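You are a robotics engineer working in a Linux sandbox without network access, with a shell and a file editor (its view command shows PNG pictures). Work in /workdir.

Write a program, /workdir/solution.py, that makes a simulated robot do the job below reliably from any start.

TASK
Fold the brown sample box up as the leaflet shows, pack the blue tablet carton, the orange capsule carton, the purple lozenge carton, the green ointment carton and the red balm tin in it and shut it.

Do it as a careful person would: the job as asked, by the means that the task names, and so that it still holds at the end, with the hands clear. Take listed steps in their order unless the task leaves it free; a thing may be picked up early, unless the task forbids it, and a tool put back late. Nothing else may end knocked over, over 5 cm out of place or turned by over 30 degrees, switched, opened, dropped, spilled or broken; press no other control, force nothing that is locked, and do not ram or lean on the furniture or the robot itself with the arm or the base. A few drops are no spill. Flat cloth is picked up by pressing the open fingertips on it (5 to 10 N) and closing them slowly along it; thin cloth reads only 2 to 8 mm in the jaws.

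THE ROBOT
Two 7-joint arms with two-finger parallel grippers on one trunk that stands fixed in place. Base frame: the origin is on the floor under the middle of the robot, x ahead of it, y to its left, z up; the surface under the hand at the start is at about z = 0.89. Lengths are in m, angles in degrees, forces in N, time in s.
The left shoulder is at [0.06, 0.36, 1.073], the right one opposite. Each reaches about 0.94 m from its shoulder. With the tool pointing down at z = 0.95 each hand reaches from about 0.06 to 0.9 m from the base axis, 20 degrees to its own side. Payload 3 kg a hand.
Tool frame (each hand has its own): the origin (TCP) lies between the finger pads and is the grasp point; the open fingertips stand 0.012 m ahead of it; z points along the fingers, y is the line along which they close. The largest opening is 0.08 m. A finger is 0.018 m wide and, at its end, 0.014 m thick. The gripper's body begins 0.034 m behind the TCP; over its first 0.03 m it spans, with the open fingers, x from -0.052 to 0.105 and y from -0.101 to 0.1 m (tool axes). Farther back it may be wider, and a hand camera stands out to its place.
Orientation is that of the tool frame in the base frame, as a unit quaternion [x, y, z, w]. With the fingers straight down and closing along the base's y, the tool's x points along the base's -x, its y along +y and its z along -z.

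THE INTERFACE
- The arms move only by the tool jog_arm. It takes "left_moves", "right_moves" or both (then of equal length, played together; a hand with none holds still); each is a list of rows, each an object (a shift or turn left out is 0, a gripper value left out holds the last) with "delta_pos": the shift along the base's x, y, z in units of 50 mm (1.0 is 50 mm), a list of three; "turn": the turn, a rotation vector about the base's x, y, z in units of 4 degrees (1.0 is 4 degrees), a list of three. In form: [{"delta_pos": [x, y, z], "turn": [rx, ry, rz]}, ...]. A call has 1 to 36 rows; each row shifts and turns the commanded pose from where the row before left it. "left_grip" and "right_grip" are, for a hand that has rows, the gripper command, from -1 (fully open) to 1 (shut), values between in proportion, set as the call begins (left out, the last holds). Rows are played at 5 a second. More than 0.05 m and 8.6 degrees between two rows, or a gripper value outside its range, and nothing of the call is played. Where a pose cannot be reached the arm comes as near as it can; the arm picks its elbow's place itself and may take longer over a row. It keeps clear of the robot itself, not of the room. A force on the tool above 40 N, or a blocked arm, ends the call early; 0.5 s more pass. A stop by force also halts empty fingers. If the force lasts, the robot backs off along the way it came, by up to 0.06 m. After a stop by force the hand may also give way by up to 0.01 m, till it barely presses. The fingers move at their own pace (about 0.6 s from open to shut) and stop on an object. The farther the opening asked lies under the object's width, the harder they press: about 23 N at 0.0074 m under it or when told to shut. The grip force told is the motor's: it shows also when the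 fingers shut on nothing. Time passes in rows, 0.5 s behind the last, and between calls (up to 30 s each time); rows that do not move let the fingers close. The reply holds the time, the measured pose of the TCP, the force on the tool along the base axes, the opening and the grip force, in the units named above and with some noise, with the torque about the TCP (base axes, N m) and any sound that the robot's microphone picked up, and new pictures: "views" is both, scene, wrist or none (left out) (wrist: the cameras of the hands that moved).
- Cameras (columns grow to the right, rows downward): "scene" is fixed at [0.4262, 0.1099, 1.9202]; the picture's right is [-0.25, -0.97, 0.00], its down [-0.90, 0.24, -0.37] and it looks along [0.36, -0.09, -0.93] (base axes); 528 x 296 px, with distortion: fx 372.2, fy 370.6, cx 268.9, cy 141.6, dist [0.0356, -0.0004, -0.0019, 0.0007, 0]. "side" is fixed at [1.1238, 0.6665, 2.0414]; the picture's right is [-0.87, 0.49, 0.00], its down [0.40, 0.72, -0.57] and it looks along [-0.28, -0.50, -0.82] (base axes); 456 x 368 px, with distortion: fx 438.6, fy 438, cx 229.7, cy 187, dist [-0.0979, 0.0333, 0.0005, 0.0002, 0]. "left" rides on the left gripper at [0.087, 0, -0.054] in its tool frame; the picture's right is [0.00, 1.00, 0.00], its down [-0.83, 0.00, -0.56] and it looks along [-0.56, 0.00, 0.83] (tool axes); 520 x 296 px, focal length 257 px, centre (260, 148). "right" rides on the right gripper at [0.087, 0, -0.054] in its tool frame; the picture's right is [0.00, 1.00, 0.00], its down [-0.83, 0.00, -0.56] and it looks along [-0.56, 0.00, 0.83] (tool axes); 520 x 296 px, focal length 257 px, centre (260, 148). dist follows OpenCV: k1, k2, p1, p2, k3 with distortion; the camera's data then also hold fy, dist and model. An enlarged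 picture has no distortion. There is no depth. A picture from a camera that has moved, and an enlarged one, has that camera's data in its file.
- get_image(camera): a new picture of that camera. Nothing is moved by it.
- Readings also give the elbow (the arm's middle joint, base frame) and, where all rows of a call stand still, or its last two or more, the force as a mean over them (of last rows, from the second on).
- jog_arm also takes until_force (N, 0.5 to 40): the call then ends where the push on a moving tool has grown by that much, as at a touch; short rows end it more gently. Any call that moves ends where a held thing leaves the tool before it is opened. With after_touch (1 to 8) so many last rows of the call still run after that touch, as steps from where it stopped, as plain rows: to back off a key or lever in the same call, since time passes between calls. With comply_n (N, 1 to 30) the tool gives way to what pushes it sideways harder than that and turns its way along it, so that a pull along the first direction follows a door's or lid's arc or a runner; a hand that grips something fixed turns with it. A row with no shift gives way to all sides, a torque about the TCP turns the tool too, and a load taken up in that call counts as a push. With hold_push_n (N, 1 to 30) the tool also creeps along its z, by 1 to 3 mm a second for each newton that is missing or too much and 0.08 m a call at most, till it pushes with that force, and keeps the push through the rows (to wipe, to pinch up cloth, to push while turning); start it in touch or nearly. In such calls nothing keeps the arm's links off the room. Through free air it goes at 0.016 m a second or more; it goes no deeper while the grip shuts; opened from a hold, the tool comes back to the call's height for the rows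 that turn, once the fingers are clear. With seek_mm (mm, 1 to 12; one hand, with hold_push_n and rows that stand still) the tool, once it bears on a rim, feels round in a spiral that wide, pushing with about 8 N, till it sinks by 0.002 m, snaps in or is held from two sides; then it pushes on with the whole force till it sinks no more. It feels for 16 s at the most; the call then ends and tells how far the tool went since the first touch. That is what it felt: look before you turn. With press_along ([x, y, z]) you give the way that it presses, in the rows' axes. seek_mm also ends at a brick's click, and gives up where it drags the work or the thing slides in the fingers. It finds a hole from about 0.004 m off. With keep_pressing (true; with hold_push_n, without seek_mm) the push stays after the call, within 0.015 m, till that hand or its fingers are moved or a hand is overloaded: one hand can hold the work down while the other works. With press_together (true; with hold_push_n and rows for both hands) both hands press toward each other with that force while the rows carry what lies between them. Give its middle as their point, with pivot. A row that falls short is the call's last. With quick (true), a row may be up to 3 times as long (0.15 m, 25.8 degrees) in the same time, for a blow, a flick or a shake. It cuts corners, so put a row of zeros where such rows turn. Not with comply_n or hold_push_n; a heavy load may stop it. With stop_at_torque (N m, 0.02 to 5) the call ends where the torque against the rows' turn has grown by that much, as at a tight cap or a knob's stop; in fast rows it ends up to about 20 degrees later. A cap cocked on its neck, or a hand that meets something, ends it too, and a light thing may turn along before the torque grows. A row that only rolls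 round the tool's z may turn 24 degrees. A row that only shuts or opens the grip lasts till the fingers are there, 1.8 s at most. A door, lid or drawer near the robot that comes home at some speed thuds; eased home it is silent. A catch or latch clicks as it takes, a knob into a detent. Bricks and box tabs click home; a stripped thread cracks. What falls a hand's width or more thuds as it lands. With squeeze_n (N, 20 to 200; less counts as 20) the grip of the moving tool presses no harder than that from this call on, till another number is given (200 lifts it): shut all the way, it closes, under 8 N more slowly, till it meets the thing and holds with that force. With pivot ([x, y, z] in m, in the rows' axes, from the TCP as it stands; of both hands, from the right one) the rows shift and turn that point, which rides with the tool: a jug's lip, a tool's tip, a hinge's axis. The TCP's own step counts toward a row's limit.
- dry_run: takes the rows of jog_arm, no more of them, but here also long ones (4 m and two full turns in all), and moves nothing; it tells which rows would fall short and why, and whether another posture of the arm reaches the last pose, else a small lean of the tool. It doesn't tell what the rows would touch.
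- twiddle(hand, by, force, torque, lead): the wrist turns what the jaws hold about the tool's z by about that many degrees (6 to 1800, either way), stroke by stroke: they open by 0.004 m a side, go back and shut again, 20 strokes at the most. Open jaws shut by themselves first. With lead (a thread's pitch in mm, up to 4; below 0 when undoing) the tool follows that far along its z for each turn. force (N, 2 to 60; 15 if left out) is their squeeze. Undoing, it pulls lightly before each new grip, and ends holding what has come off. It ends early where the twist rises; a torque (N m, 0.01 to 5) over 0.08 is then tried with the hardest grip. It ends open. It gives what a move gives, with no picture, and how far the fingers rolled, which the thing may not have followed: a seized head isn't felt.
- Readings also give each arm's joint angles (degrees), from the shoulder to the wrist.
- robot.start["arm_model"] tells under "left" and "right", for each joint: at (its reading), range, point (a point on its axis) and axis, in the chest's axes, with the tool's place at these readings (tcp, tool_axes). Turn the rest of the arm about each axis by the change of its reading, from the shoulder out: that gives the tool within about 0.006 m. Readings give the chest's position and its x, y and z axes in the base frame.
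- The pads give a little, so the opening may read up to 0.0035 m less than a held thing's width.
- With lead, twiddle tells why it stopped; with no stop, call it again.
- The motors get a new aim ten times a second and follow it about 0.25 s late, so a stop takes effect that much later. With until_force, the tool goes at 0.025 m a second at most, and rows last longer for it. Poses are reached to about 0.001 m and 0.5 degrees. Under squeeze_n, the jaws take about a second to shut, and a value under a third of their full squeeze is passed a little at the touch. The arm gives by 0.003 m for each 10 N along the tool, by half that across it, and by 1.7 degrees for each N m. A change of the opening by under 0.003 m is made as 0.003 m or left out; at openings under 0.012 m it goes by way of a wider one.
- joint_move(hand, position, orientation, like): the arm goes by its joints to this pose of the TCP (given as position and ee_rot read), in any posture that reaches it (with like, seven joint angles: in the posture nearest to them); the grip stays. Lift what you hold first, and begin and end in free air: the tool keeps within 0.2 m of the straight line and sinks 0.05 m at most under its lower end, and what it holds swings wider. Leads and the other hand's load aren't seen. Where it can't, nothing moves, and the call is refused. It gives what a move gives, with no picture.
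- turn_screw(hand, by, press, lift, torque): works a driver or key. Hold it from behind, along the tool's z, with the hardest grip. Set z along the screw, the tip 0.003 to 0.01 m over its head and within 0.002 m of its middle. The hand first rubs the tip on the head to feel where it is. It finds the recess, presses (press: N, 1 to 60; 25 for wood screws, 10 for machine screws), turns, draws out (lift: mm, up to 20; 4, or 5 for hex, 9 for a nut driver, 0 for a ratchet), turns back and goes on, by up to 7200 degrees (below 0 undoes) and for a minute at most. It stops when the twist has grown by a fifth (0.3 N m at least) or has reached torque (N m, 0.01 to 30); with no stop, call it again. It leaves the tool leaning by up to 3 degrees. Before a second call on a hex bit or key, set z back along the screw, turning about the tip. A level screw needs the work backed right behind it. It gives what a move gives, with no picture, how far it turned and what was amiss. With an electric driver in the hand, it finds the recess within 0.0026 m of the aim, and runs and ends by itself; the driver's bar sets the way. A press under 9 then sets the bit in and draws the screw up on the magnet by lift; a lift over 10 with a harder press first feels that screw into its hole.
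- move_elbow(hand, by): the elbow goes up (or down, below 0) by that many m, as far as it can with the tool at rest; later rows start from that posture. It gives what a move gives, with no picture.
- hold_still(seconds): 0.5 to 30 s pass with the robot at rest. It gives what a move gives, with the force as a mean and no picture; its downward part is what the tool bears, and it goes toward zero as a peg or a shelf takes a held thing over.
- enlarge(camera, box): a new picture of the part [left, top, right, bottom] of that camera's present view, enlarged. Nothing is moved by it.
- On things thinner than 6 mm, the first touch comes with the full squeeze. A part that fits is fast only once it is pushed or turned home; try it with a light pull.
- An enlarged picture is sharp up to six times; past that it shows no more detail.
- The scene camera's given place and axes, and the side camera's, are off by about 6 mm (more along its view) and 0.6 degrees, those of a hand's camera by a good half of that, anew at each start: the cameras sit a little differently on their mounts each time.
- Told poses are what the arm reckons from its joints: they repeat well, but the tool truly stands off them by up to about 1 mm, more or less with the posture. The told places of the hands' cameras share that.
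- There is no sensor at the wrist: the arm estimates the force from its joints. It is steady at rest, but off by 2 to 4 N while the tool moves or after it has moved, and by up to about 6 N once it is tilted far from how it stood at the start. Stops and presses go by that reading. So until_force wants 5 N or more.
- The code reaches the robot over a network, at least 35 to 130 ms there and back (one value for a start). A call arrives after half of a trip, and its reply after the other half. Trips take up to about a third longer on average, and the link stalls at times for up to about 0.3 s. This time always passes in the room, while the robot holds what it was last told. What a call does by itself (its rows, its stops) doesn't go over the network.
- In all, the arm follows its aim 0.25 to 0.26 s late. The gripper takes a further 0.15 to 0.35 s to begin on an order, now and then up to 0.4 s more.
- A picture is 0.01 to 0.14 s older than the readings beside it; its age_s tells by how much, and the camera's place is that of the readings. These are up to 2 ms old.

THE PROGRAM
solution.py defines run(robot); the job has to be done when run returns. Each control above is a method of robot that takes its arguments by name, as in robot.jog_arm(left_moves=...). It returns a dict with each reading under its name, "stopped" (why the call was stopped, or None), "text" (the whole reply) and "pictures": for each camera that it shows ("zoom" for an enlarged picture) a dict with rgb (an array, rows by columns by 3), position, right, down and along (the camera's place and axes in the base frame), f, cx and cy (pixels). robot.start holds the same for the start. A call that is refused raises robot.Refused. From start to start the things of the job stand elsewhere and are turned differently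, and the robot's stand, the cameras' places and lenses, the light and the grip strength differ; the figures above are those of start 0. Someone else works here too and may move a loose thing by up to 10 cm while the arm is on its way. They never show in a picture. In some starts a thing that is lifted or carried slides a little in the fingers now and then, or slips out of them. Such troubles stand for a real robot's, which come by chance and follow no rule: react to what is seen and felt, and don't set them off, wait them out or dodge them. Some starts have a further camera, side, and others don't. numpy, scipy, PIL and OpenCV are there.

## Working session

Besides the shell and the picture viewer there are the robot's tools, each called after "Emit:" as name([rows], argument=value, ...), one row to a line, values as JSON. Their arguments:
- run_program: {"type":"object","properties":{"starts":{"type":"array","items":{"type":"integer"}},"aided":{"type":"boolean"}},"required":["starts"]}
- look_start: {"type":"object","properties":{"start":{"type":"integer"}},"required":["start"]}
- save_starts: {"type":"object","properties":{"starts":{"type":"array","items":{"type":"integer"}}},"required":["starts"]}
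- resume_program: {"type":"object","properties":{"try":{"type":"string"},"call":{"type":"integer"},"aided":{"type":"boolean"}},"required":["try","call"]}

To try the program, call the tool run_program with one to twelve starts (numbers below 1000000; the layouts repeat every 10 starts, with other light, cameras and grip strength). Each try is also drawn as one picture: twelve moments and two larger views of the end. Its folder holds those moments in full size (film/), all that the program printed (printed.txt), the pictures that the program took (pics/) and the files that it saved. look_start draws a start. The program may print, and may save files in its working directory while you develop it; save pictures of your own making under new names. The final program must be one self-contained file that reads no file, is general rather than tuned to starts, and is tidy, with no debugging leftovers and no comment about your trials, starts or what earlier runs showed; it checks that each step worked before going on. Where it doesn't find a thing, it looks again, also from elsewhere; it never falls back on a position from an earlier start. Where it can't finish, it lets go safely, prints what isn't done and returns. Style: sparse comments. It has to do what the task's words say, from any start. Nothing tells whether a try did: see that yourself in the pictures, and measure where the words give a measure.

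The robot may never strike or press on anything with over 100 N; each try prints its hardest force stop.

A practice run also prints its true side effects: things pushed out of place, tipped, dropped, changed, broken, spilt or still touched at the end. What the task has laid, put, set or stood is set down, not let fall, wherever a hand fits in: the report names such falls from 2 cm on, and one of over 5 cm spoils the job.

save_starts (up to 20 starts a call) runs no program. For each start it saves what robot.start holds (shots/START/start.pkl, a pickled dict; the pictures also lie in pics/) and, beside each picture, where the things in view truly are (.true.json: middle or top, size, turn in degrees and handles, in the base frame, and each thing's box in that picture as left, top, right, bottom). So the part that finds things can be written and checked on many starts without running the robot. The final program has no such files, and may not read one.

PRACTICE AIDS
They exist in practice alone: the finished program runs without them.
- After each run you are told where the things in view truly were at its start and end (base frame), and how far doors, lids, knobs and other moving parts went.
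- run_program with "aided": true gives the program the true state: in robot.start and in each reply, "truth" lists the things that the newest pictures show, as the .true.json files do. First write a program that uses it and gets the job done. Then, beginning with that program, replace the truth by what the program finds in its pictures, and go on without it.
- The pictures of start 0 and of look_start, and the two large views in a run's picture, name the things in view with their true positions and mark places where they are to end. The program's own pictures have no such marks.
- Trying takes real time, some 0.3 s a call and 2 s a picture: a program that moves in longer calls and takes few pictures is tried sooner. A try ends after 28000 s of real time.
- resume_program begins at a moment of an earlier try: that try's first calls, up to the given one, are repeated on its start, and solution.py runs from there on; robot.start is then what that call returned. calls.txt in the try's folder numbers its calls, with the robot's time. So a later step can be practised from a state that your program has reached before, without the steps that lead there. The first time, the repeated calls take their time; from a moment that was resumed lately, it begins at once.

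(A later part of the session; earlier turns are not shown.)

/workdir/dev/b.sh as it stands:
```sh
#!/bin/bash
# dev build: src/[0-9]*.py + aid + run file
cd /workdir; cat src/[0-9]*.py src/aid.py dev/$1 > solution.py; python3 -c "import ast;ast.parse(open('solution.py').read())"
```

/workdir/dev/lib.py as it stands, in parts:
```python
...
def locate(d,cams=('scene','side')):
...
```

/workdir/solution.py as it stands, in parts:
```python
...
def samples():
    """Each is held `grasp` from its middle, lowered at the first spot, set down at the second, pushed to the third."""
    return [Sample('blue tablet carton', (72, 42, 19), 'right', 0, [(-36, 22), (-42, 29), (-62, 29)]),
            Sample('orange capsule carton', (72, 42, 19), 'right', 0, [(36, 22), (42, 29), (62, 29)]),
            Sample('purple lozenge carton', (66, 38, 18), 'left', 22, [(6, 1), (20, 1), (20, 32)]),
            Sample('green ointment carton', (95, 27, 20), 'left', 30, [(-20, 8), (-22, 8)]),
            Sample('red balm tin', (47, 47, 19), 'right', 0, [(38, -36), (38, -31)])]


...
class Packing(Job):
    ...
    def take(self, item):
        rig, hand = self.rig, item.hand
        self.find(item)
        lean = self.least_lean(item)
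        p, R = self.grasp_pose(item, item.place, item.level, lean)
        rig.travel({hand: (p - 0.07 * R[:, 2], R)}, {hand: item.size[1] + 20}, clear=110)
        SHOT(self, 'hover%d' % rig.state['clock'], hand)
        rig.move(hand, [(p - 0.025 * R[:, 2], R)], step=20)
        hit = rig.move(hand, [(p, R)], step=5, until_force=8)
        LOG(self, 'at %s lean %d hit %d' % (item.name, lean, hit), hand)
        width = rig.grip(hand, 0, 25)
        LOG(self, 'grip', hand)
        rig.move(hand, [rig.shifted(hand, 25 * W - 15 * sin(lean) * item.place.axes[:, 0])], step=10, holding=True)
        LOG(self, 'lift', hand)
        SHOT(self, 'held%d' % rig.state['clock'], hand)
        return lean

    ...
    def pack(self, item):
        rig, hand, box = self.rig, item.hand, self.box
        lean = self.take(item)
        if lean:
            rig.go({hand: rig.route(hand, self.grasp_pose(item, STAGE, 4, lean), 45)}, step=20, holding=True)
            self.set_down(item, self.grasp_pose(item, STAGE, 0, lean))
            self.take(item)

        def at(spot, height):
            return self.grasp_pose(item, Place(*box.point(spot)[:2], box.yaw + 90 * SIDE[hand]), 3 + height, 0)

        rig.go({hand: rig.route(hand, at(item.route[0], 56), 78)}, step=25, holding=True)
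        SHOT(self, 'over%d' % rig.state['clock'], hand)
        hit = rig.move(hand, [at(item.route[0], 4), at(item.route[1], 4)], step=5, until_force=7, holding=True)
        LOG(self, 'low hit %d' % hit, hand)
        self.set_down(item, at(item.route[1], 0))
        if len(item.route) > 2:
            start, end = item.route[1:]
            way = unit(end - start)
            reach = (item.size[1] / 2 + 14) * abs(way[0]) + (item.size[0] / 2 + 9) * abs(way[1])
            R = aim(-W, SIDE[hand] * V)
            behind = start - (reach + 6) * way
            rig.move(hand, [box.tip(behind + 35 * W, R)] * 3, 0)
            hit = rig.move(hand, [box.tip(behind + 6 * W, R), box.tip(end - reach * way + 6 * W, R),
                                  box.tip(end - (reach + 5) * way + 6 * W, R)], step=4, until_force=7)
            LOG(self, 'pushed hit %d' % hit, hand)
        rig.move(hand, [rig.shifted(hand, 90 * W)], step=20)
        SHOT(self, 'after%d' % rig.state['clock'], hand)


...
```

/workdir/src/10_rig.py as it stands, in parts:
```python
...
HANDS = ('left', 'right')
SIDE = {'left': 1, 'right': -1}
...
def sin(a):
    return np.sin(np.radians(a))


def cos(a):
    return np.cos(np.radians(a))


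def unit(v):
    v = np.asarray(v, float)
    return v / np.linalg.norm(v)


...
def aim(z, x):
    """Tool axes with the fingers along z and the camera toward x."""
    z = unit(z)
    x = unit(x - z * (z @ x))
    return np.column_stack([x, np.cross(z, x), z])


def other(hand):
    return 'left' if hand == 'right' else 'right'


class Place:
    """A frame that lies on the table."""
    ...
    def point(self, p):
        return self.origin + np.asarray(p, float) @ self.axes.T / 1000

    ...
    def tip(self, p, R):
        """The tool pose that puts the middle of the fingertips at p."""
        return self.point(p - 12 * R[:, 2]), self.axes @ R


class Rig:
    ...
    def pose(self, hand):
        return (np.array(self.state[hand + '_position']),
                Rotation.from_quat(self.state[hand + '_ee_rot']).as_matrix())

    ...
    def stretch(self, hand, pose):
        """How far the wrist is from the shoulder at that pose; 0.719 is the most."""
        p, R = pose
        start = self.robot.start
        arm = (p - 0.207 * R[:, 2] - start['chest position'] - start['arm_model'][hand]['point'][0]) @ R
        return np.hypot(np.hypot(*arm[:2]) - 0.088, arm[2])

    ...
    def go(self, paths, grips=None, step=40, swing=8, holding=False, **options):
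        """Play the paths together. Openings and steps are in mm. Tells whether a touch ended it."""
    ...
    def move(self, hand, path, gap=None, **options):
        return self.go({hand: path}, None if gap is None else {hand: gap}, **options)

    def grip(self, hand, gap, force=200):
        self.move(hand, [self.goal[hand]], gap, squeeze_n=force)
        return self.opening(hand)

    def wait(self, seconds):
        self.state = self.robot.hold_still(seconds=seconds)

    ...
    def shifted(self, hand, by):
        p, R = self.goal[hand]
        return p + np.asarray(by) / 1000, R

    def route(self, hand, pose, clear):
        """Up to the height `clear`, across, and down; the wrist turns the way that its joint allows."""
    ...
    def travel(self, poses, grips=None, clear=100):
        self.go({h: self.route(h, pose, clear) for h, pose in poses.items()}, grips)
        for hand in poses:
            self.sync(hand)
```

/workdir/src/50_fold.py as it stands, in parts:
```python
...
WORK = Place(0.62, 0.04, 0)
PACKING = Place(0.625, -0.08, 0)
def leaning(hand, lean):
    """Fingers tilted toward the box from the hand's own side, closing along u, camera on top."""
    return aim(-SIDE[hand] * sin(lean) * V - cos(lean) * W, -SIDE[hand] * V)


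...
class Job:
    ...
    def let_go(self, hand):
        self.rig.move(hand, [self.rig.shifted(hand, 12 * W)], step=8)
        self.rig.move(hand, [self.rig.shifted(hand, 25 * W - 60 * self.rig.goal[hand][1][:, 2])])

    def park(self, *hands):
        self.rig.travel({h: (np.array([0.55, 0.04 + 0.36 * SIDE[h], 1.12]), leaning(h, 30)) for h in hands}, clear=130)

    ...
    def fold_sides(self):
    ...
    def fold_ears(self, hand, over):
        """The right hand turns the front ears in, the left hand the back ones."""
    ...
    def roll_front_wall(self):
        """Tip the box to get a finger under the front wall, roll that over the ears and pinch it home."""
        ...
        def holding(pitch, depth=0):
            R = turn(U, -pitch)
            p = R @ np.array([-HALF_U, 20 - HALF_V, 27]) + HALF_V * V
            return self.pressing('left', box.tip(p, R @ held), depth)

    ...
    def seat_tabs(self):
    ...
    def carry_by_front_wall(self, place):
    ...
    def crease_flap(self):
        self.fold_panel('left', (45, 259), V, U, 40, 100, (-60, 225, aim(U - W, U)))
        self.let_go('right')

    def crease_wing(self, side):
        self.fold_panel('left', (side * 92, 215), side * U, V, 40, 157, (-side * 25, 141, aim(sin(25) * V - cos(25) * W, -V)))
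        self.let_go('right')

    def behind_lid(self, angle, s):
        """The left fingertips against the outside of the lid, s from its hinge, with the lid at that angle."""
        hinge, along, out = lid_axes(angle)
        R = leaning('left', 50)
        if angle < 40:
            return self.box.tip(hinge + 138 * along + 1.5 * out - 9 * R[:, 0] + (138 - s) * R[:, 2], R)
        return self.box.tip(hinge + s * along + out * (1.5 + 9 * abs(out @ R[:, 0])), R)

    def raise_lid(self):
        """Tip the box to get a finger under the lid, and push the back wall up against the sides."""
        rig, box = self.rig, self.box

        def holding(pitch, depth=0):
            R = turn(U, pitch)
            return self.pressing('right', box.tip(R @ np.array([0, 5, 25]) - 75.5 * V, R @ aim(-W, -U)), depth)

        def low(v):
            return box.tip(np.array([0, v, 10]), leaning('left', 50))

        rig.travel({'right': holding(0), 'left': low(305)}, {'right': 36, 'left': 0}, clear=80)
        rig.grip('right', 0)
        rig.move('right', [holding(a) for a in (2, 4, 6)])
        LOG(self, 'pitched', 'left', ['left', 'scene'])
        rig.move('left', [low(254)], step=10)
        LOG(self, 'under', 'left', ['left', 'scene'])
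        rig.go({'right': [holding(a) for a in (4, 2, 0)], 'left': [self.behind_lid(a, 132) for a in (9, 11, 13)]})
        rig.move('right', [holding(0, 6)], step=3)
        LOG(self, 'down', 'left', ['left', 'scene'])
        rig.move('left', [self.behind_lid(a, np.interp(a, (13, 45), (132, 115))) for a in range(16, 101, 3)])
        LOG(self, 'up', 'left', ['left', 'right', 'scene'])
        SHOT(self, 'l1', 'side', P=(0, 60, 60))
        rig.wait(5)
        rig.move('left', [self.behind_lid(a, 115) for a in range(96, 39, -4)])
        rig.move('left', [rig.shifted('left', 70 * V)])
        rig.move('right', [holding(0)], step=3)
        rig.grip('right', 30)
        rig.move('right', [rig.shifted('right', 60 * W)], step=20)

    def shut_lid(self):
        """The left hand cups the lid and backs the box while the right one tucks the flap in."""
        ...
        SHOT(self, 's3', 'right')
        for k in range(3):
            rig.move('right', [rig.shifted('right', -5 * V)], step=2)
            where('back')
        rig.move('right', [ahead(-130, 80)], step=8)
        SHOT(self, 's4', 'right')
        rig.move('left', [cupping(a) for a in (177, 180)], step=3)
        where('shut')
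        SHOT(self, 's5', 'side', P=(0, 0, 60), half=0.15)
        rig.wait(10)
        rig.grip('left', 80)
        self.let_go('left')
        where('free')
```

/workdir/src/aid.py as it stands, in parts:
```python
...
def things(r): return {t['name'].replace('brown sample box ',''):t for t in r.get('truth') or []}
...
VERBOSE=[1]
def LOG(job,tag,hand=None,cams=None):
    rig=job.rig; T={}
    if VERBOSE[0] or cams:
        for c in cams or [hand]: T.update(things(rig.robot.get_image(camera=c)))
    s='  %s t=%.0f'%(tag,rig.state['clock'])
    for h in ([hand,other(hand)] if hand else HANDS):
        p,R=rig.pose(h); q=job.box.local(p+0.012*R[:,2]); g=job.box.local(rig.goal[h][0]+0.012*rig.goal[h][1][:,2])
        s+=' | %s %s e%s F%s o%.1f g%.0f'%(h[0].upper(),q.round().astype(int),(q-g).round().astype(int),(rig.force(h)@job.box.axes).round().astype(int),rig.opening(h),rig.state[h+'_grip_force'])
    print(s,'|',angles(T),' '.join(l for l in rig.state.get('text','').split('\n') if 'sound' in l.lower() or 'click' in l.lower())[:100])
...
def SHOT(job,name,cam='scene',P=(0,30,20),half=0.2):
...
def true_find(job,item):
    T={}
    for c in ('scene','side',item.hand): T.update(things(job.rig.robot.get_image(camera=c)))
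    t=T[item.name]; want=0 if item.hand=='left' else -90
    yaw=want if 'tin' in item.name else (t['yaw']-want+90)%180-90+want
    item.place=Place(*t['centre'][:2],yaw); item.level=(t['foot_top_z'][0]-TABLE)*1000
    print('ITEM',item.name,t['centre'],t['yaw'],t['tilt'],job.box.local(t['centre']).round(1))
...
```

View /workdir/view/s.png

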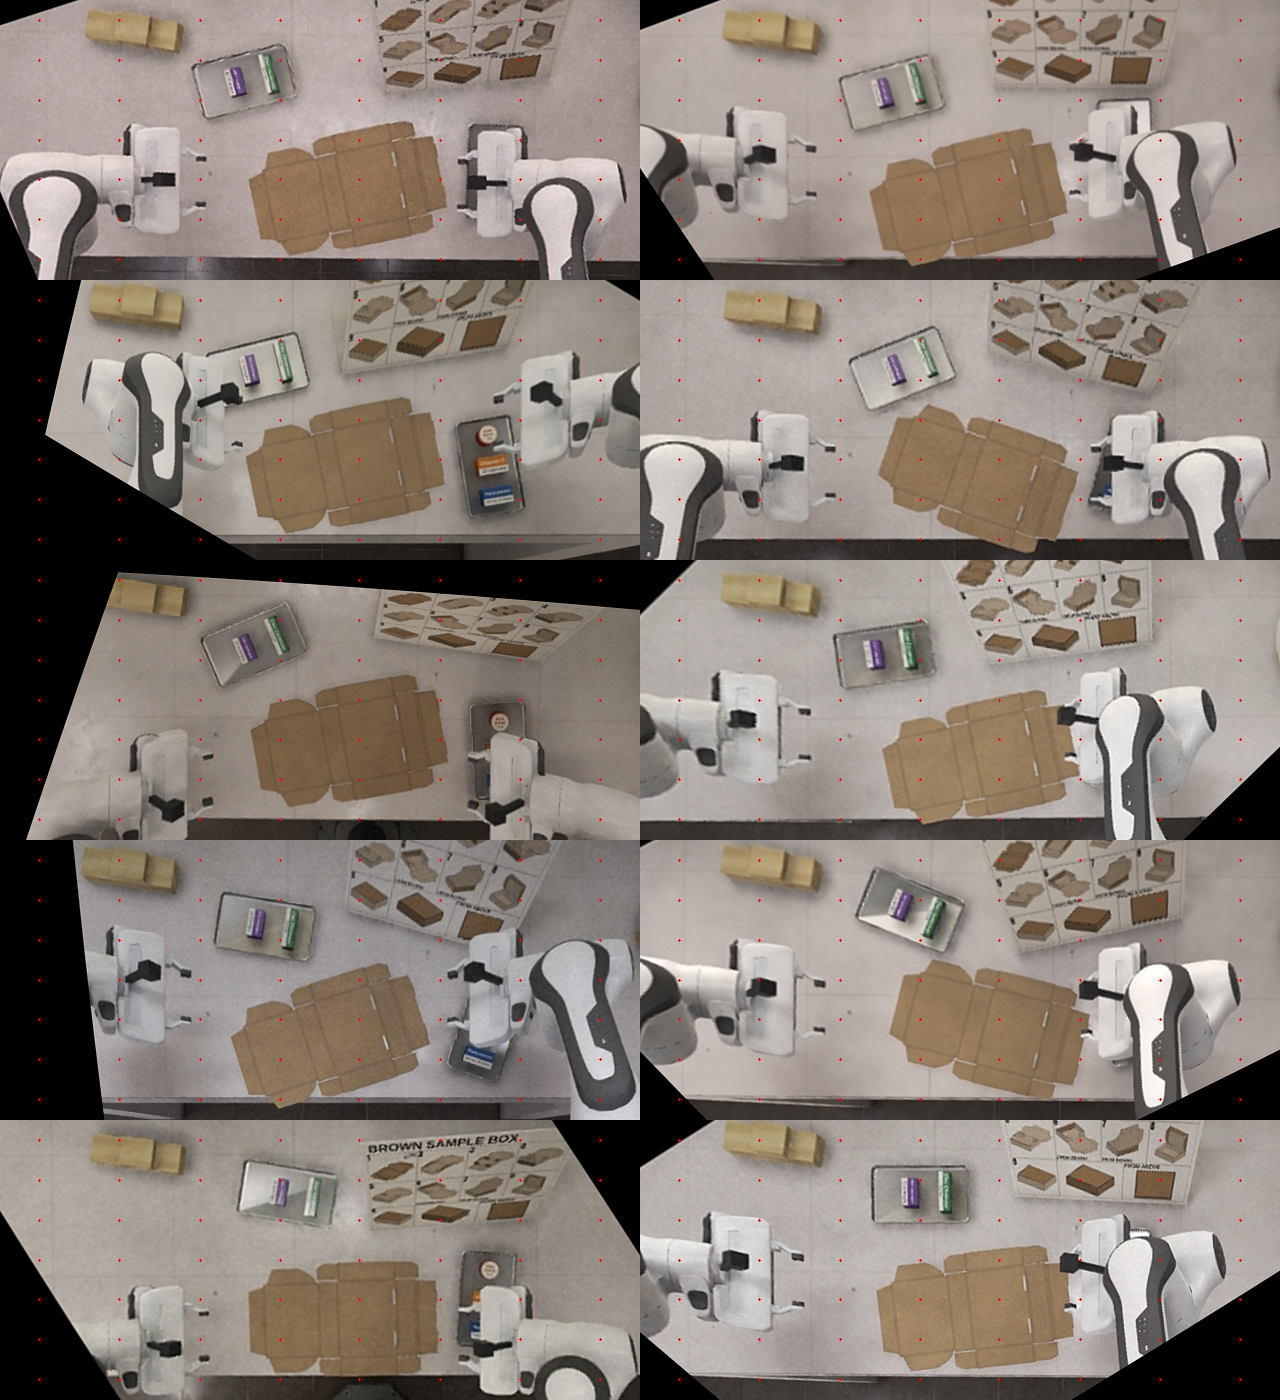

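```bash
cd /workdir
cat > src/60_pack.py <<'E'


class Sample:
    def __init__(self, name, size, hand, grasp, route):
        self.name, self.size, self.hand, self.grasp = name, np.array(size, float), hand, grasp
        self.route = [np.array([*spot, 3.0]) for spot in route]
        self.place, self.level = None, 0.0


def samples():
    """Each is held `grasp` from its middle, lowered at the first spot, set down at the second, pushed to the third."""
    return [Sample('blue tablet carton', (72, 42, 19), 'right', 0, [(-36, 22), (-42, 29), (-62, 29)]),
            Sample('orange capsule carton', (72, 42, 19), 'right', 0, [(36, 22), (42, 29), (62, 29)]),
            Sample('purple lozenge carton', (66, 38, 18), 'left', 22, [(6, 1), (20, 1), (20, 32)]),
            Sample('green ointment carton', (95, 27, 20), 'left', 30, [(-20, 8), (-22, 8)]),
            Sample('red balm tin', (47, 47, 19), 'right', 0, [(38, -36), (38, -31)])]


STAGES = [Place(0.74, 0.52, 0), Place(0.74, 0.43, 0)]


class Packing(Job):
    def grasp_pose(self, item, place, level, lean):
        z = sin(lean) * U - cos(lean) * W
        return place.tip(np.array([-item.grasp, 0, level + item.bite + 8 * sin(lean)]), aim(z, U))

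    def least_lean(self, item):
        for lean in (0, 15, 20, 25, 30, 35, 40, 45):
            if self.rig.stretch(item.hand, self.grasp_pose(item, item.place, item.level, lean)) < 0.712:
                break
        return lean

    def take(self, item, clear=110):
        rig, hand = self.rig, item.hand
        self.find(item)
        item.bite = 10 if item.level > 2 else 6
        lean = self.least_lean(item)
        p, R = self.grasp_pose(item, item.place, item.level, lean)
        rig.travel({hand: (p - 0.07 * R[:, 2], R)}, {hand: item.size[1] + 16}, clear=clear)
        self.find(item)
        p, R = self.grasp_pose(item, item.place, item.level, lean)
        rig.move(hand, [(p - 0.07 * R[:, 2], R), (p - 0.025 * R[:, 2], R)], step=20)
        hit = rig.move(hand, [(p, R)], step=5, until_force=8)
        LOG(self, 'at %s lean %d hit %d' % (item.name, lean, hit), hand)
        width = rig.grip(hand, 0, 25)
        rig.move(hand, [rig.shifted(hand, 25 * W - 15 * sin(lean) * item.place.axes[:, 0])], step=10, holding=True)
        LOG(self, 'lift', hand, [hand])
        return lean

    def set_down(self, item, pose):
        rig, hand = self.rig, item.hand
        rig.move(hand, [(pose[0] - 0.004 * W, pose[1])], step=2, until_force=5, holding=True)
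        LOG(self, 'down', hand)
        rig.grip(hand, item.size[1] + 5)
        rig.move(hand, [rig.shifted(hand, 28 * W)], step=10)

    def bring_near(self, item, stage):
        rig, hand = self.rig, item.hand
        lean = self.take(item)
        rig.go({hand: rig.route(hand, self.grasp_pose(item, stage, 4, lean), 45)}, step=20, holding=True)
        self.set_down(item, self.grasp_pose(item, stage, 0, lean))

    def pack(self, item):
        rig, hand, box = self.rig, item.hand, self.box
        self.take(item, 230 if hand == 'left' else 110)

        def at(spot, height, yaw=90 * SIDE[hand]):
            return self.grasp_pose(item, Place(*box.point(spot)[:2], box.yaw + yaw), 3 + height, 0)

        if hand == 'left':
            for spot in ((170, 300), (170, 70), (153, -5)):
                rig.go({hand: rig.route(hand, at((spot[0] + item.grasp, spot[1], 0), 56, 0), 0)}, step=25, holding=True)
        rig.go({hand: rig.route(hand, at(item.route[0], 56), 0)}, step=25, holding=True)
        LOG(self, 'over', hand, [hand])
        hit = rig.move(hand, [at(item.route[0], 4), at(item.route[1], 4)], step=5, until_force=7, holding=True)
        LOG(self, 'low hit %d' % hit, hand)
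        self.set_down(item, at(item.route[1], 0))
        if len(item.route) > 2:
            start, end = item.route[1:]
            way = unit(end - start)
            reach = (item.size[1] / 2 + 12) * abs(way[0]) + (item.size[0] / 2 + 9) * abs(way[1])
            R = aim(-W, SIDE[hand] * V)
            behind = start - (reach + 7) * way
            rig.move(hand, [box.tip(behind + 35 * W, R)] * 3, 0)
            hit = rig.move(hand, [box.tip(behind + 6 * W, R), box.tip(end - reach * way + 6 * W, R),
                                  box.tip(end - (reach + 5) * way + 6 * W, R)], step=4, until_force=7)
            LOG(self, 'pushed hit %d' % hit, hand)
        rig.move(hand, [rig.shifted(hand, 90 * W)], step=20)
        self.find(item)
E
python3 - <<'E'
import re
s=open('/workdir/src/50_fold.py').read()
s=s.replace("""        SHOT(self, 'l1', 'side', P=(0, 60, 60))
        rig.wait(5)
        rig.move('left', [self.behind_lid(a, 115) for a in range(96, 39, -4)])
        rig.move('left', [rig.shifted('left', 70 * V)])
        rig.move('right', [holding(0)], step=3)
""","""        rig.move('left', [self.behind_lid(a, 115) for a in range(96, 31, -4)])
        rig.move('left', [rig.shifted('left', 70 * V)])
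        self.park('left')
        rig.move('right', [holding(0)], step=3)
        rig.move('right', [WORK.tip(np.array([0, -70.5, 25]), aim(-W, -U))], step=10, swing=2)
""")
s=s.replace("""        SHOT(self, 's5', 'side', P=(0, 0, 60), half=0.15)
""","")
s=re.sub(r"        SHOT\(self, '[sf]\d', 'right'\)\n","",s)
s=s.replace("""    def park(self, *hands):
        self.rig.travel({h: (np.array([0.55, 0.04 + 0.36 * SIDE[h], 1.12]), leaning(h, 30)) for h in hands}, clear=130)""","""    def park(self, *hands, clear=130):
        self.rig.travel({h: (np.array([0.55, 0.04 + 0.36 * SIDE[h], 1.12]), leaning(h, 30)) for h in hands}, clear=clear)""")
open('/workdir/src/50_fold.py','w').write(s)
s=open('/workdir/src/aid.py').read()
s=s.replace("""    for c in ('scene','side',item.hand): T.update(things(job.rig.robot.get_image(camera=c)))
    t=T[item.name];""","""    for c in (item.hand,'scene','side',other(item.hand)):
        if item.name not in T and (c!='side' or 'side' in job.rig.robot.start['pictures']): T.update(things(job.rig.robot.get_image(camera=c)))
    t=T[item.name];""")
s=s.replace("""    if VERBOSE[0] or cams:
        for c in cams or [hand]: T.update""","""    if VERBOSE[0] or cams:
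        for c in (cams or [hand])[:1+2*VERBOSE[0]]: T.update""")
open('/workdir/src/aid.py','w').write(s)
E
cat > dev/r3.py <<'E'
def run(robot):
    VERBOSE[0]=0
    j=Packing(robot); rig=j.rig; j.locate()
    S=samples()
    def look():
        rig.travel({h:(j.box.point(np.array([0,62+SIDE[h]*260,230])),leaning(h,58)) for h in HANDS},{h:80 for h in HANDS},clear=200)
        j.locate()
        import pickle; pickle.dump(j.T,open('truth_%04d.pkl'%rig.state['clock'],'wb'))
    for it,st in zip(S[2:4],STAGES): j.bring_near(it,st)
    look()
    j.fold_sides(); j.let_go('right'); look()
    j.fold_ears('left',144); look()
    j.fold_ears('right',144); look()
    j.roll_front_wall(); look()
    j.seat_tabs(); look()
    j.carry_by_front_wall(PACKING); look()
    j.crease_flap(); look()
    j.crease_wing(-1); look()
    j.crease_wing(1); look()
    j.raise_lid(); j.park('right'); j.locate()
    for it in S:
        j.park(other(it.hand),clear=230); j.pack(it); j.locate()
    j.park(*HANDS,clear=230); j.locate()
    j.shut_lid(); j.park(*HANDS); j.locate()
E
dev/b.sh r3.py
```

```text
(no output)
```

Emit:
run_program(starts=[23,26], aided=true)

```text
start 23: the program crashed; ended at 513 s after 237 calls; force stops 1, the hardest at 40 N; side effects: sb box lid is still touched; picture: runs/039_start23/film.png
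truly, at the start (base frame, m): brown sample box middle [0.645, -0.008, 0.891], turned -19.0 degrees; blue tablet carton middle [0.614, -0.298, 0.903], turned -106.0 degrees; brown sample box inside top [0.646, -0.006, 0.893], turned -19.0 degrees; orange capsule carton middle [0.686, -0.318, 0.903], turned -106.0 degrees; purple lozenge carton middle [0.925, 0.254, 0.903], turned -158.0 degrees; green ointment carton middle [0.957, 0.175, 0.904], turned -158.0 degrees; red balm tin middle [0.758, -0.338, 0.903], turned -106.0 degrees; brown sample box left lid wing middle [0.603, 0.211, 0.891], turned to 0.0 degrees (shut 90.0, open 0.0); brown sample box left back ear middle [0.563, 0.123, 0.891], turned to 0.0 degrees (shut 90.0, open 0.0); brown sample box left side middle [0.531, 0.031, 0.891], turned to 0.0 degrees (shut 90.0, open 0.0); brown sample box lid middle [0.706, 0.172, 0.891], turned to -0.0 degrees (shut 90.0, open 0.0); brown sample box back wall middle [0.677, 0.085, 0.891], turned to -0.0 degrees (shut 90.0, open 0.0); brown sample box lid flap middle [0.735, 0.256, 0.891], turned to 0.0 degrees (shut 90.0, open 0.0); brown sample box inner wall middle [0.597, -0.151, 0.891], turned to -0.0 degrees (shut 90.0, open 0.0); brown sample box left front ear middle [0.499, -0.064, 0.891], turned to -0.0 degrees (shut 90.0, open 0.0); brown sample box wall top middle [0.605, -0.126, 0.891], turned to -0.0 degrees (shut 90.0, open 0.0)
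truly, at the end (base frame, m): brown sample box middle [0.639, -0.003, 0.892], turned -16.0 degrees; blue tablet carton middle [0.614, -0.298, 0.903], turned -106.0 degrees; brown sample box inside top [0.64, -0.002, 0.893], turned -16.0 degrees; orange capsule carton middle [0.686, -0.318, 0.903], turned -106.0 degrees; purple lozenge carton middle [0.742, 0.519, 0.899], turned -179.0 degrees; green ointment carton middle [0.74, 0.43, 0.9], turned -180.0 degrees; red balm tin middle [0.758, -0.338, 0.903], turned -106.0 degrees; brown sample box left lid wing middle [0.588, 0.213, 0.892], turned to 0.5 degrees (shut 90.0, open 0.0); brown sample box back wall middle [0.667, 0.09, 0.892], turned to -0.1 degrees (shut 90.0, open 0.0); brown sample box lid middle [0.693, 0.179, 0.891], turned to 0.1 degrees (shut 90.0, open 0.0); brown sample box right back ear middle [0.782, 0.056, 0.892], turned to 0.8 degrees (shut 90.0, open 0.0); brown sample box right lid wing middle [0.799, 0.151, 0.892], turned to 0.3 degrees (shut 90.0, open 0.0); brown sample box lid flap middle [0.715, 0.256, 0.907], turned to 53.7 degrees (shut 90.0, open 0.0); brown sample box left back ear middle [0.551, 0.124, 0.894], turned to 0.2 degrees (shut 90.0, open 0.0); brown sample box right side middle [0.754, -0.037, 0.892], turned to 0.0 degrees (shut 90.0, open 0.0); brown sample box left side middle [0.524, 0.03, 0.894], turned to 6.2 degrees (shut 90.0, open 0.0)
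truly, parts that move: brown sample box left lid wing turns from 90 (shut) to 0 (open) degrees: 0 at the start, 0 to 0.5 on the way, 0.5 at the end; brown sample box left back ear turns from 90 (shut) to 0 (open) degrees: 0 at the start, 0 to 0.3 on the way, 0.2 at the end; brown sample box left side turns from 90 (shut) to 0 (open) degrees: 0 at the start, 0 to 20.1 on the way, 6.2 at the end; brown sample box lid turns from 90 (shut) to 0 (open) degrees: -0 at the start, -0 to 4.3 on the way, 0.1 at the end; brown sample box back wall turns from 90 (shut) to 0 (open) degrees: -0 at the start, -0.3 to 0.5 on the way, -0.1 at the end; brown sample box lid flap turns from 90 (shut) to 0 (open) degrees: 0 at the start, 0 to 93.2 on the way, 53.7 at the end; brown sample box inner wall turns from 90 (shut) to 0 (open) degrees: -0 at the start, -0 to 0.3 on the way, 0.1 at the end; brown sample box left front ear turns from 90 (shut) to 0 (open) degrees: -0 at the start, -0.1 to -0 on the way, -0 at the end
0.0022] -14.8 tilt 0 
  sq t=450 | L [ 45 264   2] e[ 2  4 11] F[ 0  5 17] o66.8 g12 | R [-60 225  10] e[ 1  2 16] F[ 0 -7 26] o0.0 g19 |  
found [ 0.     -0.5948  0.    ]
  s1 t=452 | L [ 45 265   9] e[2 7 9] F[ 3 14 12] o59.8 g3 | R [-60 225  10] e[ 1  2 16] F[-1 -8 26] o0.0 g19 |  
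  open t=456 | L [ 45 265   3] e[0 1 1] F[1 2 2] o79.6 g0 | R [-60 225  10] e[ 1  2 16] F[-1 -8 27] o0.0 g19 |  
  s2 t=458 | L [ 45 252  21] e[ 0  4 -1] F[-1  6 -2] o79.9 g1 | R [-60 225  10] e[ 1  2 16] F[-1 -8 26] o0.0 g19 |  
  open t=460 | L [ 45 265   3] e[0 1 1] F[-2 -1  2] o79.4 g0 | R [-60 225  10] e[ 1  2 16] F[-1 -8 27] o0.0 g20 |  
  s2 t=463 | L [ 45 227  35] e[0 3 2] F[-3  7  4] o79.9 g1 | R [-60 225  10] e[ 1  2 16] F[-1 -7 26] o0.0 g19 |  
  over t=476 | L [ 45 218  32] e[0 3 1] F[-1  5  3] o79.9 g2 | R [-60 225  10] e[ 1  2 16] F[-1 -7 26] o0.0 g19 |  
  off t=480 | L [ 46 239  67] e[1 1 0] F[ 1  0 -1] o79.6 g0 | R [-60 225  10] e[ 1  2 16] F[ 0 -6 26] o0.0 g19 |  
BOX [ 0.637  -0.0024] -15.5 tilt 0 flap=53.8
   ! jog_arm stops so far: 1, the hardest at 40 N
   ! jog_arm stopped in row 1 (left hand): the force on the tool passed its limit at 40 N (the readings are from after the stop); the commanded pose is now the measured one
Traceback (most recent call last):
  File "solution.py", line 701, in run
    j.crease_wing(-1); look()
    ~~~~~~~~~~~~~^^^^
  File "solution.py", line 425, in crease_wing
    self.fold_panel('left', (side * 92, 215), side * U, V, 40, 157, (-side * 25, 141, aim(sin(25) * V - cos(25) * W, -V)))
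    ~~~~~~~~~~~~~~~^^^^^^^^^^^^^^^^^^^^^^^^^^^^^^^^^^^^^^^^^^^^^^^^^^^^^^^^^^^^^^^^^^^^^^^^^^^^^^^^^^^^^^^^^^^^^^^^^^^^^^^
  File "solution.py", line 271, in fold_panel
    rig.move(hand, [heel(-1.8, 74, press)], 62, squeeze_n=20)
    ~~~~~~~~^^^^^^^^^^^^^^^^^^^^^^^^^^^^^^^^^^^^^^^^^^^^^^^^^
  File "solution.py", line 142, in move
    return self.go({hand: path}, None if gap is None else {hand: gap}, **options)
           ~~~~~~~^^^^^^^^^^^^^^^^^^^^^^^^^^^^^^^^^^^^^^^^^^^^^^^^^^^^^^^^^^^^^^^
  File "solution.py", line 133, in go
    raise Trouble(stopped)
<run_path>.Trouble: stopped in row 1 (left hand): the force on the tool passed its limit at 40 N (the readings are from after the stop); the commanded pose is now the measured one

start 26: the program crashed; ended at 502 s after 244 calls; force stops 1, the hardest at 52 N; side effects: sb box lid is still touched; picture: runs/039_start26/film.png
truly, at the start (base frame, m): brown sample box middle [0.678, 0.004, 0.891], turned 18.0 degrees; blue tablet carton middle [0.608, -0.306, 0.903], turned -108.0 degrees; brown sample box inside top [0.678, 0.006, 0.893], turned 18.0 degrees; orange capsule carton middle [0.679, -0.329, 0.903], turned -108.0 degrees; purple lozenge carton middle [0.937, 0.244, 0.903], turned 171.0 degrees; green ointment carton middle [0.924, 0.16, 0.904], turned 171.0 degrees; red balm tin middle [0.75, -0.353, 0.903], turned -108.0 degrees; brown sample box left front ear middle [0.594, -0.127, 0.891], turned to -0.0 degrees (shut 90.0, open 0.0); brown sample box left lid wing middle [0.516, 0.155, 0.891], turned to 0.0 degrees (shut 90.0, open 0.0); brown sample box left side middle [0.564, -0.032, 0.891], turned to 0.0 degrees (shut 90.0, open 0.0); brown sample box lid flap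 middle [0.595, 0.269, 0.891], turned to 0.0 degrees (shut 90.0, open 0.0); brown sample box lid middle [0.621, 0.185, 0.891], turned to -0.0 degrees (shut 90.0, open 0.0); steel sample tray middle [0.679, -0.329, 0.896], turned -108.0 degrees; brown sample box left back ear middle [0.535, 0.061, 0.891], turned to 0.0 degrees (shut 90.0, open 0.0); brown sample box back wall middle [0.649, 0.097, 0.891], turned to -0.0 degrees (shut 90.0, open 0.0); brown sample box inner wall middle [0.724, -0.14, 0.891], turned to -0.0 degrees (shut 90.0, open 0.0)
truly, at the end (base frame, m): brown sample box middle [0.654, -0.014, 0.892], turned 15.0 degrees; blue tablet carton middle [0.596, -0.281, 0.903], turned -105.0 degrees; brown sample box inside top [0.654, -0.013, 0.893], turned 15.0 degrees; orange capsule carton middle [0.667, -0.304, 0.903], turned -105.0 degrees; purple lozenge carton middle [0.739, 0.521, 0.899], turned -180.0 degrees; green ointment carton middle [0.739, 0.431, 0.9], turned 180.0 degrees; red balm tin middle [0.741, -0.32, 0.903], turned -105.0 degrees; brown sample box left lid wing middle [0.499, 0.145, 0.892], turned to 1.5 degrees (shut 90.0, open 0.0); brown sample box back wall middle [0.63, 0.08, 0.892], turned to -0.1 degrees (shut 90.0, open 0.0); brown sample box lid middle [0.606, 0.17, 0.891], turned to 0.0 degrees (shut 90.0, open 0.0); brown sample box right back ear middle [0.746, 0.11, 0.895], turned to 0.8 degrees (shut 90.0, open 0.0); brown sample box right lid wing middle [0.712, 0.2, 0.892], turned to 0.3 degrees (shut 90.0, open 0.0); brown sample box lid flap middle [0.586, 0.251, 0.904], turned to 41.2 degrees (shut 90.0, open 0.0); brown sample box left back ear middle [0.514, 0.05, 0.895], turned to 0.4 degrees (shut 90.0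, open 0.0); brown sample box right side middle [0.771, 0.016, 0.894], turned to 7.0 degrees (shut 90.0, open 0.0); brown sample box left side middle [0.538, -0.044, 0.895], turned to 7.4 degrees (shut 90.0, open 0.0)
truly, parts that move: brown sample box left front ear turns from 90 (shut) to 0 (open) degrees: -0 at the start, -0 to 0.2 on the way, 0.2 at the end; brown sample box left lid wing turns from 90 (shut) to 0 (open) degrees: 0 at the start, 0 to 3 on the way, 1.5 at the end; brown sample box left side turns from 90 (shut) to 0 (open) degrees: 0 at the start, 0 to 23.6 on the way, 7.4 at the end; brown sample box lid flap turns from 90 (shut) to 0 (open) degrees: 0 at the start, 0 to 72.6 on the way, 41.2 at the end; brown sample box lid turns from 90 (shut) to 0 (open) degrees: -0 at the start, -0 to 3.3 on the way, 0 at the end; brown sample box left back ear turns from 90 (shut) to 0 (open) degrees: 0 at the start, 0 to 0.6 on the way, 0.4 at the end; brown sample box back wall turns from 90 (shut) to 0 (open) degrees: -0 at the start, -1 to 0.1 on the way, -0.1 at the end; brown sample box inner wall turns from 90 (shut) to 0 (open) degrees: -0 at the start, -0 to 3.4 on the way, 0 at the end
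 226   8] e[ 1  2 13] F[ 0 -1 23] o0.0 g26 |  
  s2 t=447 | L [ 47 225  33] e[2 2 1] F[ 2 10  1] o80.1 g0 | R [-61 227   8] e[ 1  2 13] F[ 0 -1 24] o0.0 g27 |  
  over t=460 | L [ 47 216  31] e[2 1 0] F[0 6 0] o80.1 g0 | R [-61 226   8] e[ 1  2 13] F[ 0 -1 24] o0.0 g27 |  
  off t=462 | L [ 46 238  67] e[ 1 -1  0] F[-1  1 -1] o80.1 g0 | R [-61 226   8] e[ 1  2 13] F[-1 -1 24] o0.0 g27 |  
BOX [ 0.6537 -0.0141] 14.5 tilt 0 flap=41.2
  sq t=494 | L [-95 215   1] e[-1 -1  8] F[-11   7  20] o70.7 g17 | R [ 24 141   6] e[ 1  1 16] F[-5 -1 20] o0.0 g27 |  
found [0.4512 0.     0.    ]
  s1 t=495 | L [-96 215   2] e[-3 -1  0] F[-12   8  18] o69.6 g18 | R [ 24 141   6] e[ 1  1 16] F[-5 -1 20] o0.0 g26 |  
  open t=499 | L [-98 216   1] e[ 0  1 -1] F[-4  6 11] o79.1 g0 | R [ 24 141   6] e[ 1  1 16] F[-6 -1 20] o0.0 g27 |  
  s2 t=500 | L [-93 215   1] e[-12   0 -21] F[-8  5 11] o78.8 g0 | R [ 24 141   6] e[ 1  1 16] F[-5 -1 20] o0.0 g26 |  
   ! jog_arm stops so far: 1, the hardest at 52 N
   ! jog_arm stopped in row 4 (left hand): the force on the tool passed its limit at 52 N (the readings are from after the stop); the commanded pose is now the measured one
Traceback (most recent call last):
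  File "solution.py", line 701, in run
    j.crease_wing(-1); look()
    ~~~~~~~~~~~~~^^^^
  File "solution.py", line 425, in crease_wing
    self.fold_panel('left', (side * 92, 215), side * U, V, 40, 157, (-side * 25, 141, aim(sin(25) * V - cos(25) * W, -V)))
    ~~~~~~~~~~~~~~~^^^^^^^^^^^^^^^^^^^^^^^^^^^^^^^^^^^^^^^^^^^^^^^^^^^^^^^^^^^^^^^^^^^^^^^^^^^^^^^^^^^^^^^^^^^^^^^^^^^^^^^
  File "solution.py", line 286, in fold_panel
    rig.move(hand, [toe(length + 7, 14), toe(length + 6, face(start, length)[1] - below)], step=12)
    ~~~~~~~~^^^^^^^^^^^^^^^^^^^^^^^^^^^^^^^^^^^^^^^^^^^^^^^^^^^^^^^^^^^^^^^^^^^^^^^^^^^^^^^^^^^^^^^
  File "solution.py", line 142, in move
    return self.go({hand: path}, None if gap is None else {hand: gap}, **options)
           ~~~~~~~^^^^^^^^^^^^^^^^^^^^^^^^^^^^^^^^^^^^^^^^^^^^^^^^^^^^^^^^^^^^^^^
  File "solution.py", line 133, in go
    raise Trouble(stopped)
<run_path>.Trouble: stopped in row 4 (left hand): the force on the tool passed its limit at 52 N (the readings are from after the stop); the commanded pose is now the measured one
```

```bash
cd /workdir; head -32 runs/039_start23/printed.txt | cut -c1-220; echo; head -32 runs/039_start26/printed.txt | cut -c1-220; grep -n "sq\|s1\|s2\|open\|found" runs/023_start4/printed.txt | head -14 | cut -c1-220
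```

```text
BOX [ 0.6453 -0.0077] -18.6 tilt 0 
ITEM purple lozenge carton [0.925, 0.254, 0.903] -158.0 0 [181.4 337.4  13. ]
ITEM purple lozenge carton [0.925, 0.254, 0.903] -158.0 0 [181.4 337.4  13. ]
  at purple lozenge carton lean 20 hit 0 t=10 | L [165 322  17] e[ 0 -1  0] F[0 0 1] o54.0 g0 | R [ -97 -259  313] e[0 0 0] F[-1  1  0] o79.9 g0 |  
  lift t=13 | L [161 320  41] e[ 0  0 -1] F[0 0 0] o37.3 g25 | R [ -97 -258  313] e[0 0 0] F[-1  1  0] o79.9 g0 |  
   ! jog_arm stopped in row 5 (left hand): the force on the tool changed by as much as was asked; the commanded pose now lies on the row's line, as far along as the tool got
  down t=20 | L [-99 523  13] e[0 0 0] F[ 1 -1  1] o37.3 g24 | R [ -97 -258  313] e[0 0 0] F[0 1 0] o79.9 g0 |  
ITEM green ointment carton [0.957, 0.175, 0.904] -158.0 0 [236.9 272.8  14. ]
ITEM green ointment carton [0.957, 0.175, 0.904] -158.0 0 [236.9 272.8  14. ]
  at green ointment carton lean 40 hit 0 t=30 | L [214 253  19] e[0 0 0] F[-1 -2 -1] o43.2 g0 | R [ -97 -258  313] e[0 0 0] F[1 0 1] o79.9 g0 |  
  lift t=33 | L [206 247  43] e[ 0  0 -1] F[ 0 -1 -2] o25.9 g24 | R [ -97 -258  313] e[0 0 0] F[2 0 1] o79.9 g0 |  
   ! jog_arm stopped in row 5 (left hand): the force on the tool changed by as much as was asked; the commanded pose now lies on the row's line, as far along as the tool got
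  down t=40 | L [-79 436  15] e[0 0 0] F[ 1 -1  2] o25.9 g24 | R [ -97 -258  313] e[0 0 0] F[0 0 1] o79.9 g0 |  
BOX [ 0.645  -0.0078] -18.9 tilt 0 
  sq t=72 | R [-109   10    1] e[-3  2 11] F[-9 -6 21] o68.4 g14 | L [  0 175   9] e[ 1  0 11] F[ 0 -2 24] o0.0 g17 |  
found [-0.2782  0.      0.    ]
  s1 t=74 | R [-108   10   10] e[-5  2  9] F[-14  -7  20] o63.2 g8 | L [  0 176   9] e[ 1  1 11] F[ 1 -3 24] o0.0 g17 |  
  open t=79 | R [-109   10    3] e[1 0 0] F[-1 -1  2] o79.7 g0 | L [  0 176   9] e[ 2  1 11] F[ 1 -2 24] o0.0 g17 |  
  s2 t=81 | R [-95  11  26] e[-3  1 -1] F[-9 -2  0] o79.9 g1 | L [  1 176   9] e[ 3  1 11] F[ 4 -2 23] o0.0 g16 |  
  open t=82 | R [-110   10    4] e[0 0 0] F[ 0 -1  1] o79.7 g0 | L [  1 177   9] e[ 3  2 11] F[ 4 -2 24] o0.0 g17 |  
  s2 t=86 | R [-63   9  40] e[ 0 -1  0] F[ 0 -2  0] o79.7 g0 | L [  1 177   9] e[ 3  2 11] F[ 3 -2 24] o0.0 g16 |  
  over t=100 | R [-28  10  24] e[0 0 1] F[-2 -1  1] o79.7 g0 | L [  1 177   9] e[ 3  2 11] F[ 3 -2 24] o0.0 g16 |  
  off t=103 | R [-80  10  74] e[ 0  0 -1] F[ 0 -1  2] o79.7 g0 | L [  1 177   9] e[ 3  2 11] F[ 4 -2 24] o0.0 g17 |  
BOX [ 0.65   -0.0084] -17.3 tilt 0 Ns=6.3
  pinch t=109 | R [-96 -10  25] e[0 0 0] F[ 0 -1  1] o0.0 g18 | L [ -1 217  77] e[ 0  1 -1] F[1 1 1] o0.0 g17 |  
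BOX [ 0.6501 -0.0084] -17.3 tilt 0 Ns=6.3
  sq t=138 | L [102  -4   2] e[ 0  5 17] F[14  2 10] o66.1 g10 | R [  -1 -152    9] e[ 0  1 12] F[-7 -1 30] o0.0 g19 |  
found [-8.1043  0.      0.    ]
  s1 t=140 | L [99 -5 12] e[-1  5 15] F[8 1 8] o56.0 g0 | R [  -1 -152    9] e[ 0  0 12] F[-6 -1 30] o0.0 g19 |  
  open t=146 | L [102 -10   5] e[1 0 1] F[ 1  0 -1] o79.9 g0 | R [  -1 -152    9] e[ 0  1 12] F[-7 -1 28] o0.0 g19 |  
  s2 t=148 | L [84 -9 27] e[0 1 1] F[-1  1 -2] o79.9 g0 | R [  -1 -152    9] e[ 0  1 12] F[-6 -1 28] o0.0 g19 |  
  open t=149 | L [102 -10   6] e[0 0 1] F[ 2 -1  2] o79.9 g0 | R [  -1 -152    9] e[ 0  1 12] F[-6 -1 28] o0.0 g19 |  

BOX [0.6781 0.0043] 17.5 tilt 0 
ITEM purple lozenge carton [0.937, 0.244, 0.903] 171.0 0 [319.1 150.7  13. ]
ITEM purple lozenge carton [0.937, 0.244, 0.903] 171.0 0 [319.1 150.7  13. ]
  at purple lozenge carton lean 20 hit 0 t=10 | L [299 160  16] e[-1 -1 -1] F[-2  2 -1] o53.9 g0 | R [-251 -159  263] e[0 0 0] F[ 0 -1  1] o80.1 g0 |  
  lift t=14 | L [294 164  42] e[0 1 0] F[ 1  1 -3] o37.4 g20 | R [-251 -159  262] e[0 0 0] F[0 0 0] o80.1 g0 |  
   ! jog_arm stopped in row 5 (left hand): the force on the tool changed by as much as was asked; the commanded pose now lies on the row's line, as far along as the tool got
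  down t=20 | L [193 481  12] e[0 0 0] F[ 2  2 -2] o37.4 g20 | R [-250 -159  262] e[0 0 0] F[-1  1  0] o80.1 g0 |  
ITEM green ointment carton [0.924, 0.16, 0.904] 171.0 0 [281.4  74.5  14. ]
ITEM green ointment carton [0.924, 0.16, 0.904] 171.0 0 [281.4  74.5  14. ]
  at green ointment carton lean 20 hit 0 t=30 | L [255  88  17] e[0 0 1] F[-2  0 -1] o43.4 g0 | R [-250 -159  262] e[0 0 0] F[-1 -1 -1] o80.1 g0 |  
  lift t=34 | L [251  90  41] e[ 1  0 -1] F[ 1  0 -3] o25.9 g20 | R [-250 -159  262] e[0 0 0] F[-1 -1  0] o80.1 g0 |  
   ! jog_arm stopped in row 5 (left hand): the force on the tool changed by as much as was asked; the commanded pose now lies on the row's line, as far along as the tool got
  down t=41 | L [159 397  14] e[0 0 0] F[-2  1  2] o25.9 g20 | R [-250 -159  262] e[0 0 0] F[-1  0  0] o80.1 g0 |  
BOX [0.6781 0.0039] 17.8 tilt 0 
  sq t=72 | R [-109   10    2] e[-2  1 12] F[-17  -3  26] o67.5 g18 | L [  0 176   9] e[ 1  0 11] F[ 0  1 22] o0.0 g26 |  
found [0.2264 0.     0.    ]
  s1 t=74 | R [-106   10   11] e[-2  0 10] F[-17  -4  21] o65.5 g18 | L [  0 176   9] e[ 1  0 11] F[ 1  2 22] o0.0 g27 |  
  open t=78 | R [-109   10    4] e[0 0 0] F[-1  1  1] o80.1 g0 | L [  1 176   9] e[ 2  0 11] F[ 0  3 25] o0.0 g26 |  
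  s2 t=80 | R [-94  11  25] e[-3  1 -1] F[-10  -2  -2] o80.1 g0 | L [  1 177   9] e[ 3  1 11] F[ 2  3 23] o0.0 g26 |  
  open t=82 | R [-109   10    5] e[0 0 0] F[-1  1  1] o80.1 g0 | L [  1 177   9] e[ 2  1 11] F[ 2  4 24] o0.0 g27 |  
  s2 t=85 | R [-63  10  40] e[0 0 0] F[-3  0 -1] o80.1 g0 | L [  1 177   9] e[ 2  1 11] F[ 2  4 24] o0.0 g26 |  
  over t=99 | R [-28  10  24] e[0 0 0] F[-2  0  2] o80.1 g0 | L [  1 177   9] e[ 2  1 11] F[ 2  3 23] o0.0 g26 |  
  off t=102 | R [-80   9  74] e[ 0 -1  0] F[ 0 -1  0] o80.1 g0 | L [  1 177   9] e[ 2  1 11] F[ 2  3 23] o0.0 g26 |  
BOX [0.6821 0.0064] 18.7 tilt 0 Ns=7.5
  pinch t=108 | R [-96 -10  25] e[0 0 0] F[-2  0  0] o0.0 g27 | L [ -3 217  77] e[0 0 0] F[-1  1 -2] o0.0 g27 |  
BOX [0.6821 0.0065] 18.7 tilt 0 Ns=7.5 FBe=1.3
  sq t=136 | L [107  -8   2] e[ 4  0 14] F[ 9 -4 16] o69.6 g18 | R [   0 -153    9] e[ 2 -1 13] F[-5 -2 19] o0.0 g26 |  
found [-0.9515  0.      0.    ]
  s1 t=138 | L [106  -8  12] e[ 5  0 13] F[10  1 14] o66.8 g15 | R [   0 -153    9] e[ 2 -1 13] F[-4 -2 19] o0.0 g27 |  
  open t=142 | L [108  -9   4] e[-1  1  0] F[-1  3 -4] o79.4 g0 | R [   0 -153    9] e[ 2 -1 13] F[-4 -2 19] o0.0 g27 |  
  s2 t=144 | L [94 -7 26] e[3 3 0] F[ 5  5 -5] o80.1 g2 | R [   1 -153    9] e[ 2 -1 13] F[-4 -2 20] o0.0 g27 |  
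  open t=146 | L [109  -9   3] e[ 0  1 -1] F[-1  1 -3] o79.4 g0 | R [   0 -153    9] e[ 2 -1 13] F[-4 -2 19] o0.0 g27 |  
2:  sq t=82 | L [105  -9   2] e[ 3  0 14] F[10 -2 19] o74.2 g18 | R [  -1 -153    9] e[ 1  0 16] F[-4 -1 36] o0.0 g34 | Ns=83.6 
3:found [-0.1343  0.      0.    ]
4:  s1 t=84 | L [104  -9  12] e[ 3  0 13] F[10 -1 14] o71.8 g15 | R [  -1 -153    9] e[ 1  0 16] F[-4 -1 35] o0.0 g34 | Ns=83.6 Fs=23.9 
5:  open t=88 | L [109 -10   4] e[0 0 1] F[-1  0  0] o79.9 g0 | R [  -1 -153    9] e[ 1  0 16] F[-5 -1 36] o0.0 g35 | Ns=83.6 Fs=6.1 
6:  s2 t=91 | L [94 -9 27] e[2 1 0] F[ 5  1 -2] o79.9 g0 | R [  -1 -153    9] e[ 1  0 16] F[-4 -1 37] o0.0 g34 | Ns=83.6 Fs=33.9 front=-1.1 
7:  open t=92 | L [110 -10   5] e[0 0 0] F[0 0 1] o79.9 g0 | R [  -1 -153    9] e[ 1  0 16] F[-3  0 35] o0.0 g35 | Ns=83.6 Fs=12.8 
8:  s2 t=96 | L [ 63 -10  40] e[1 0 1] F[ 4 -1  1] o79.9 g1 | R [  -1 -153    9] e[ 1  0 16] F[-2 -1 35] o0.0 g34 | Ns=83.6 Fs=80.6 
```

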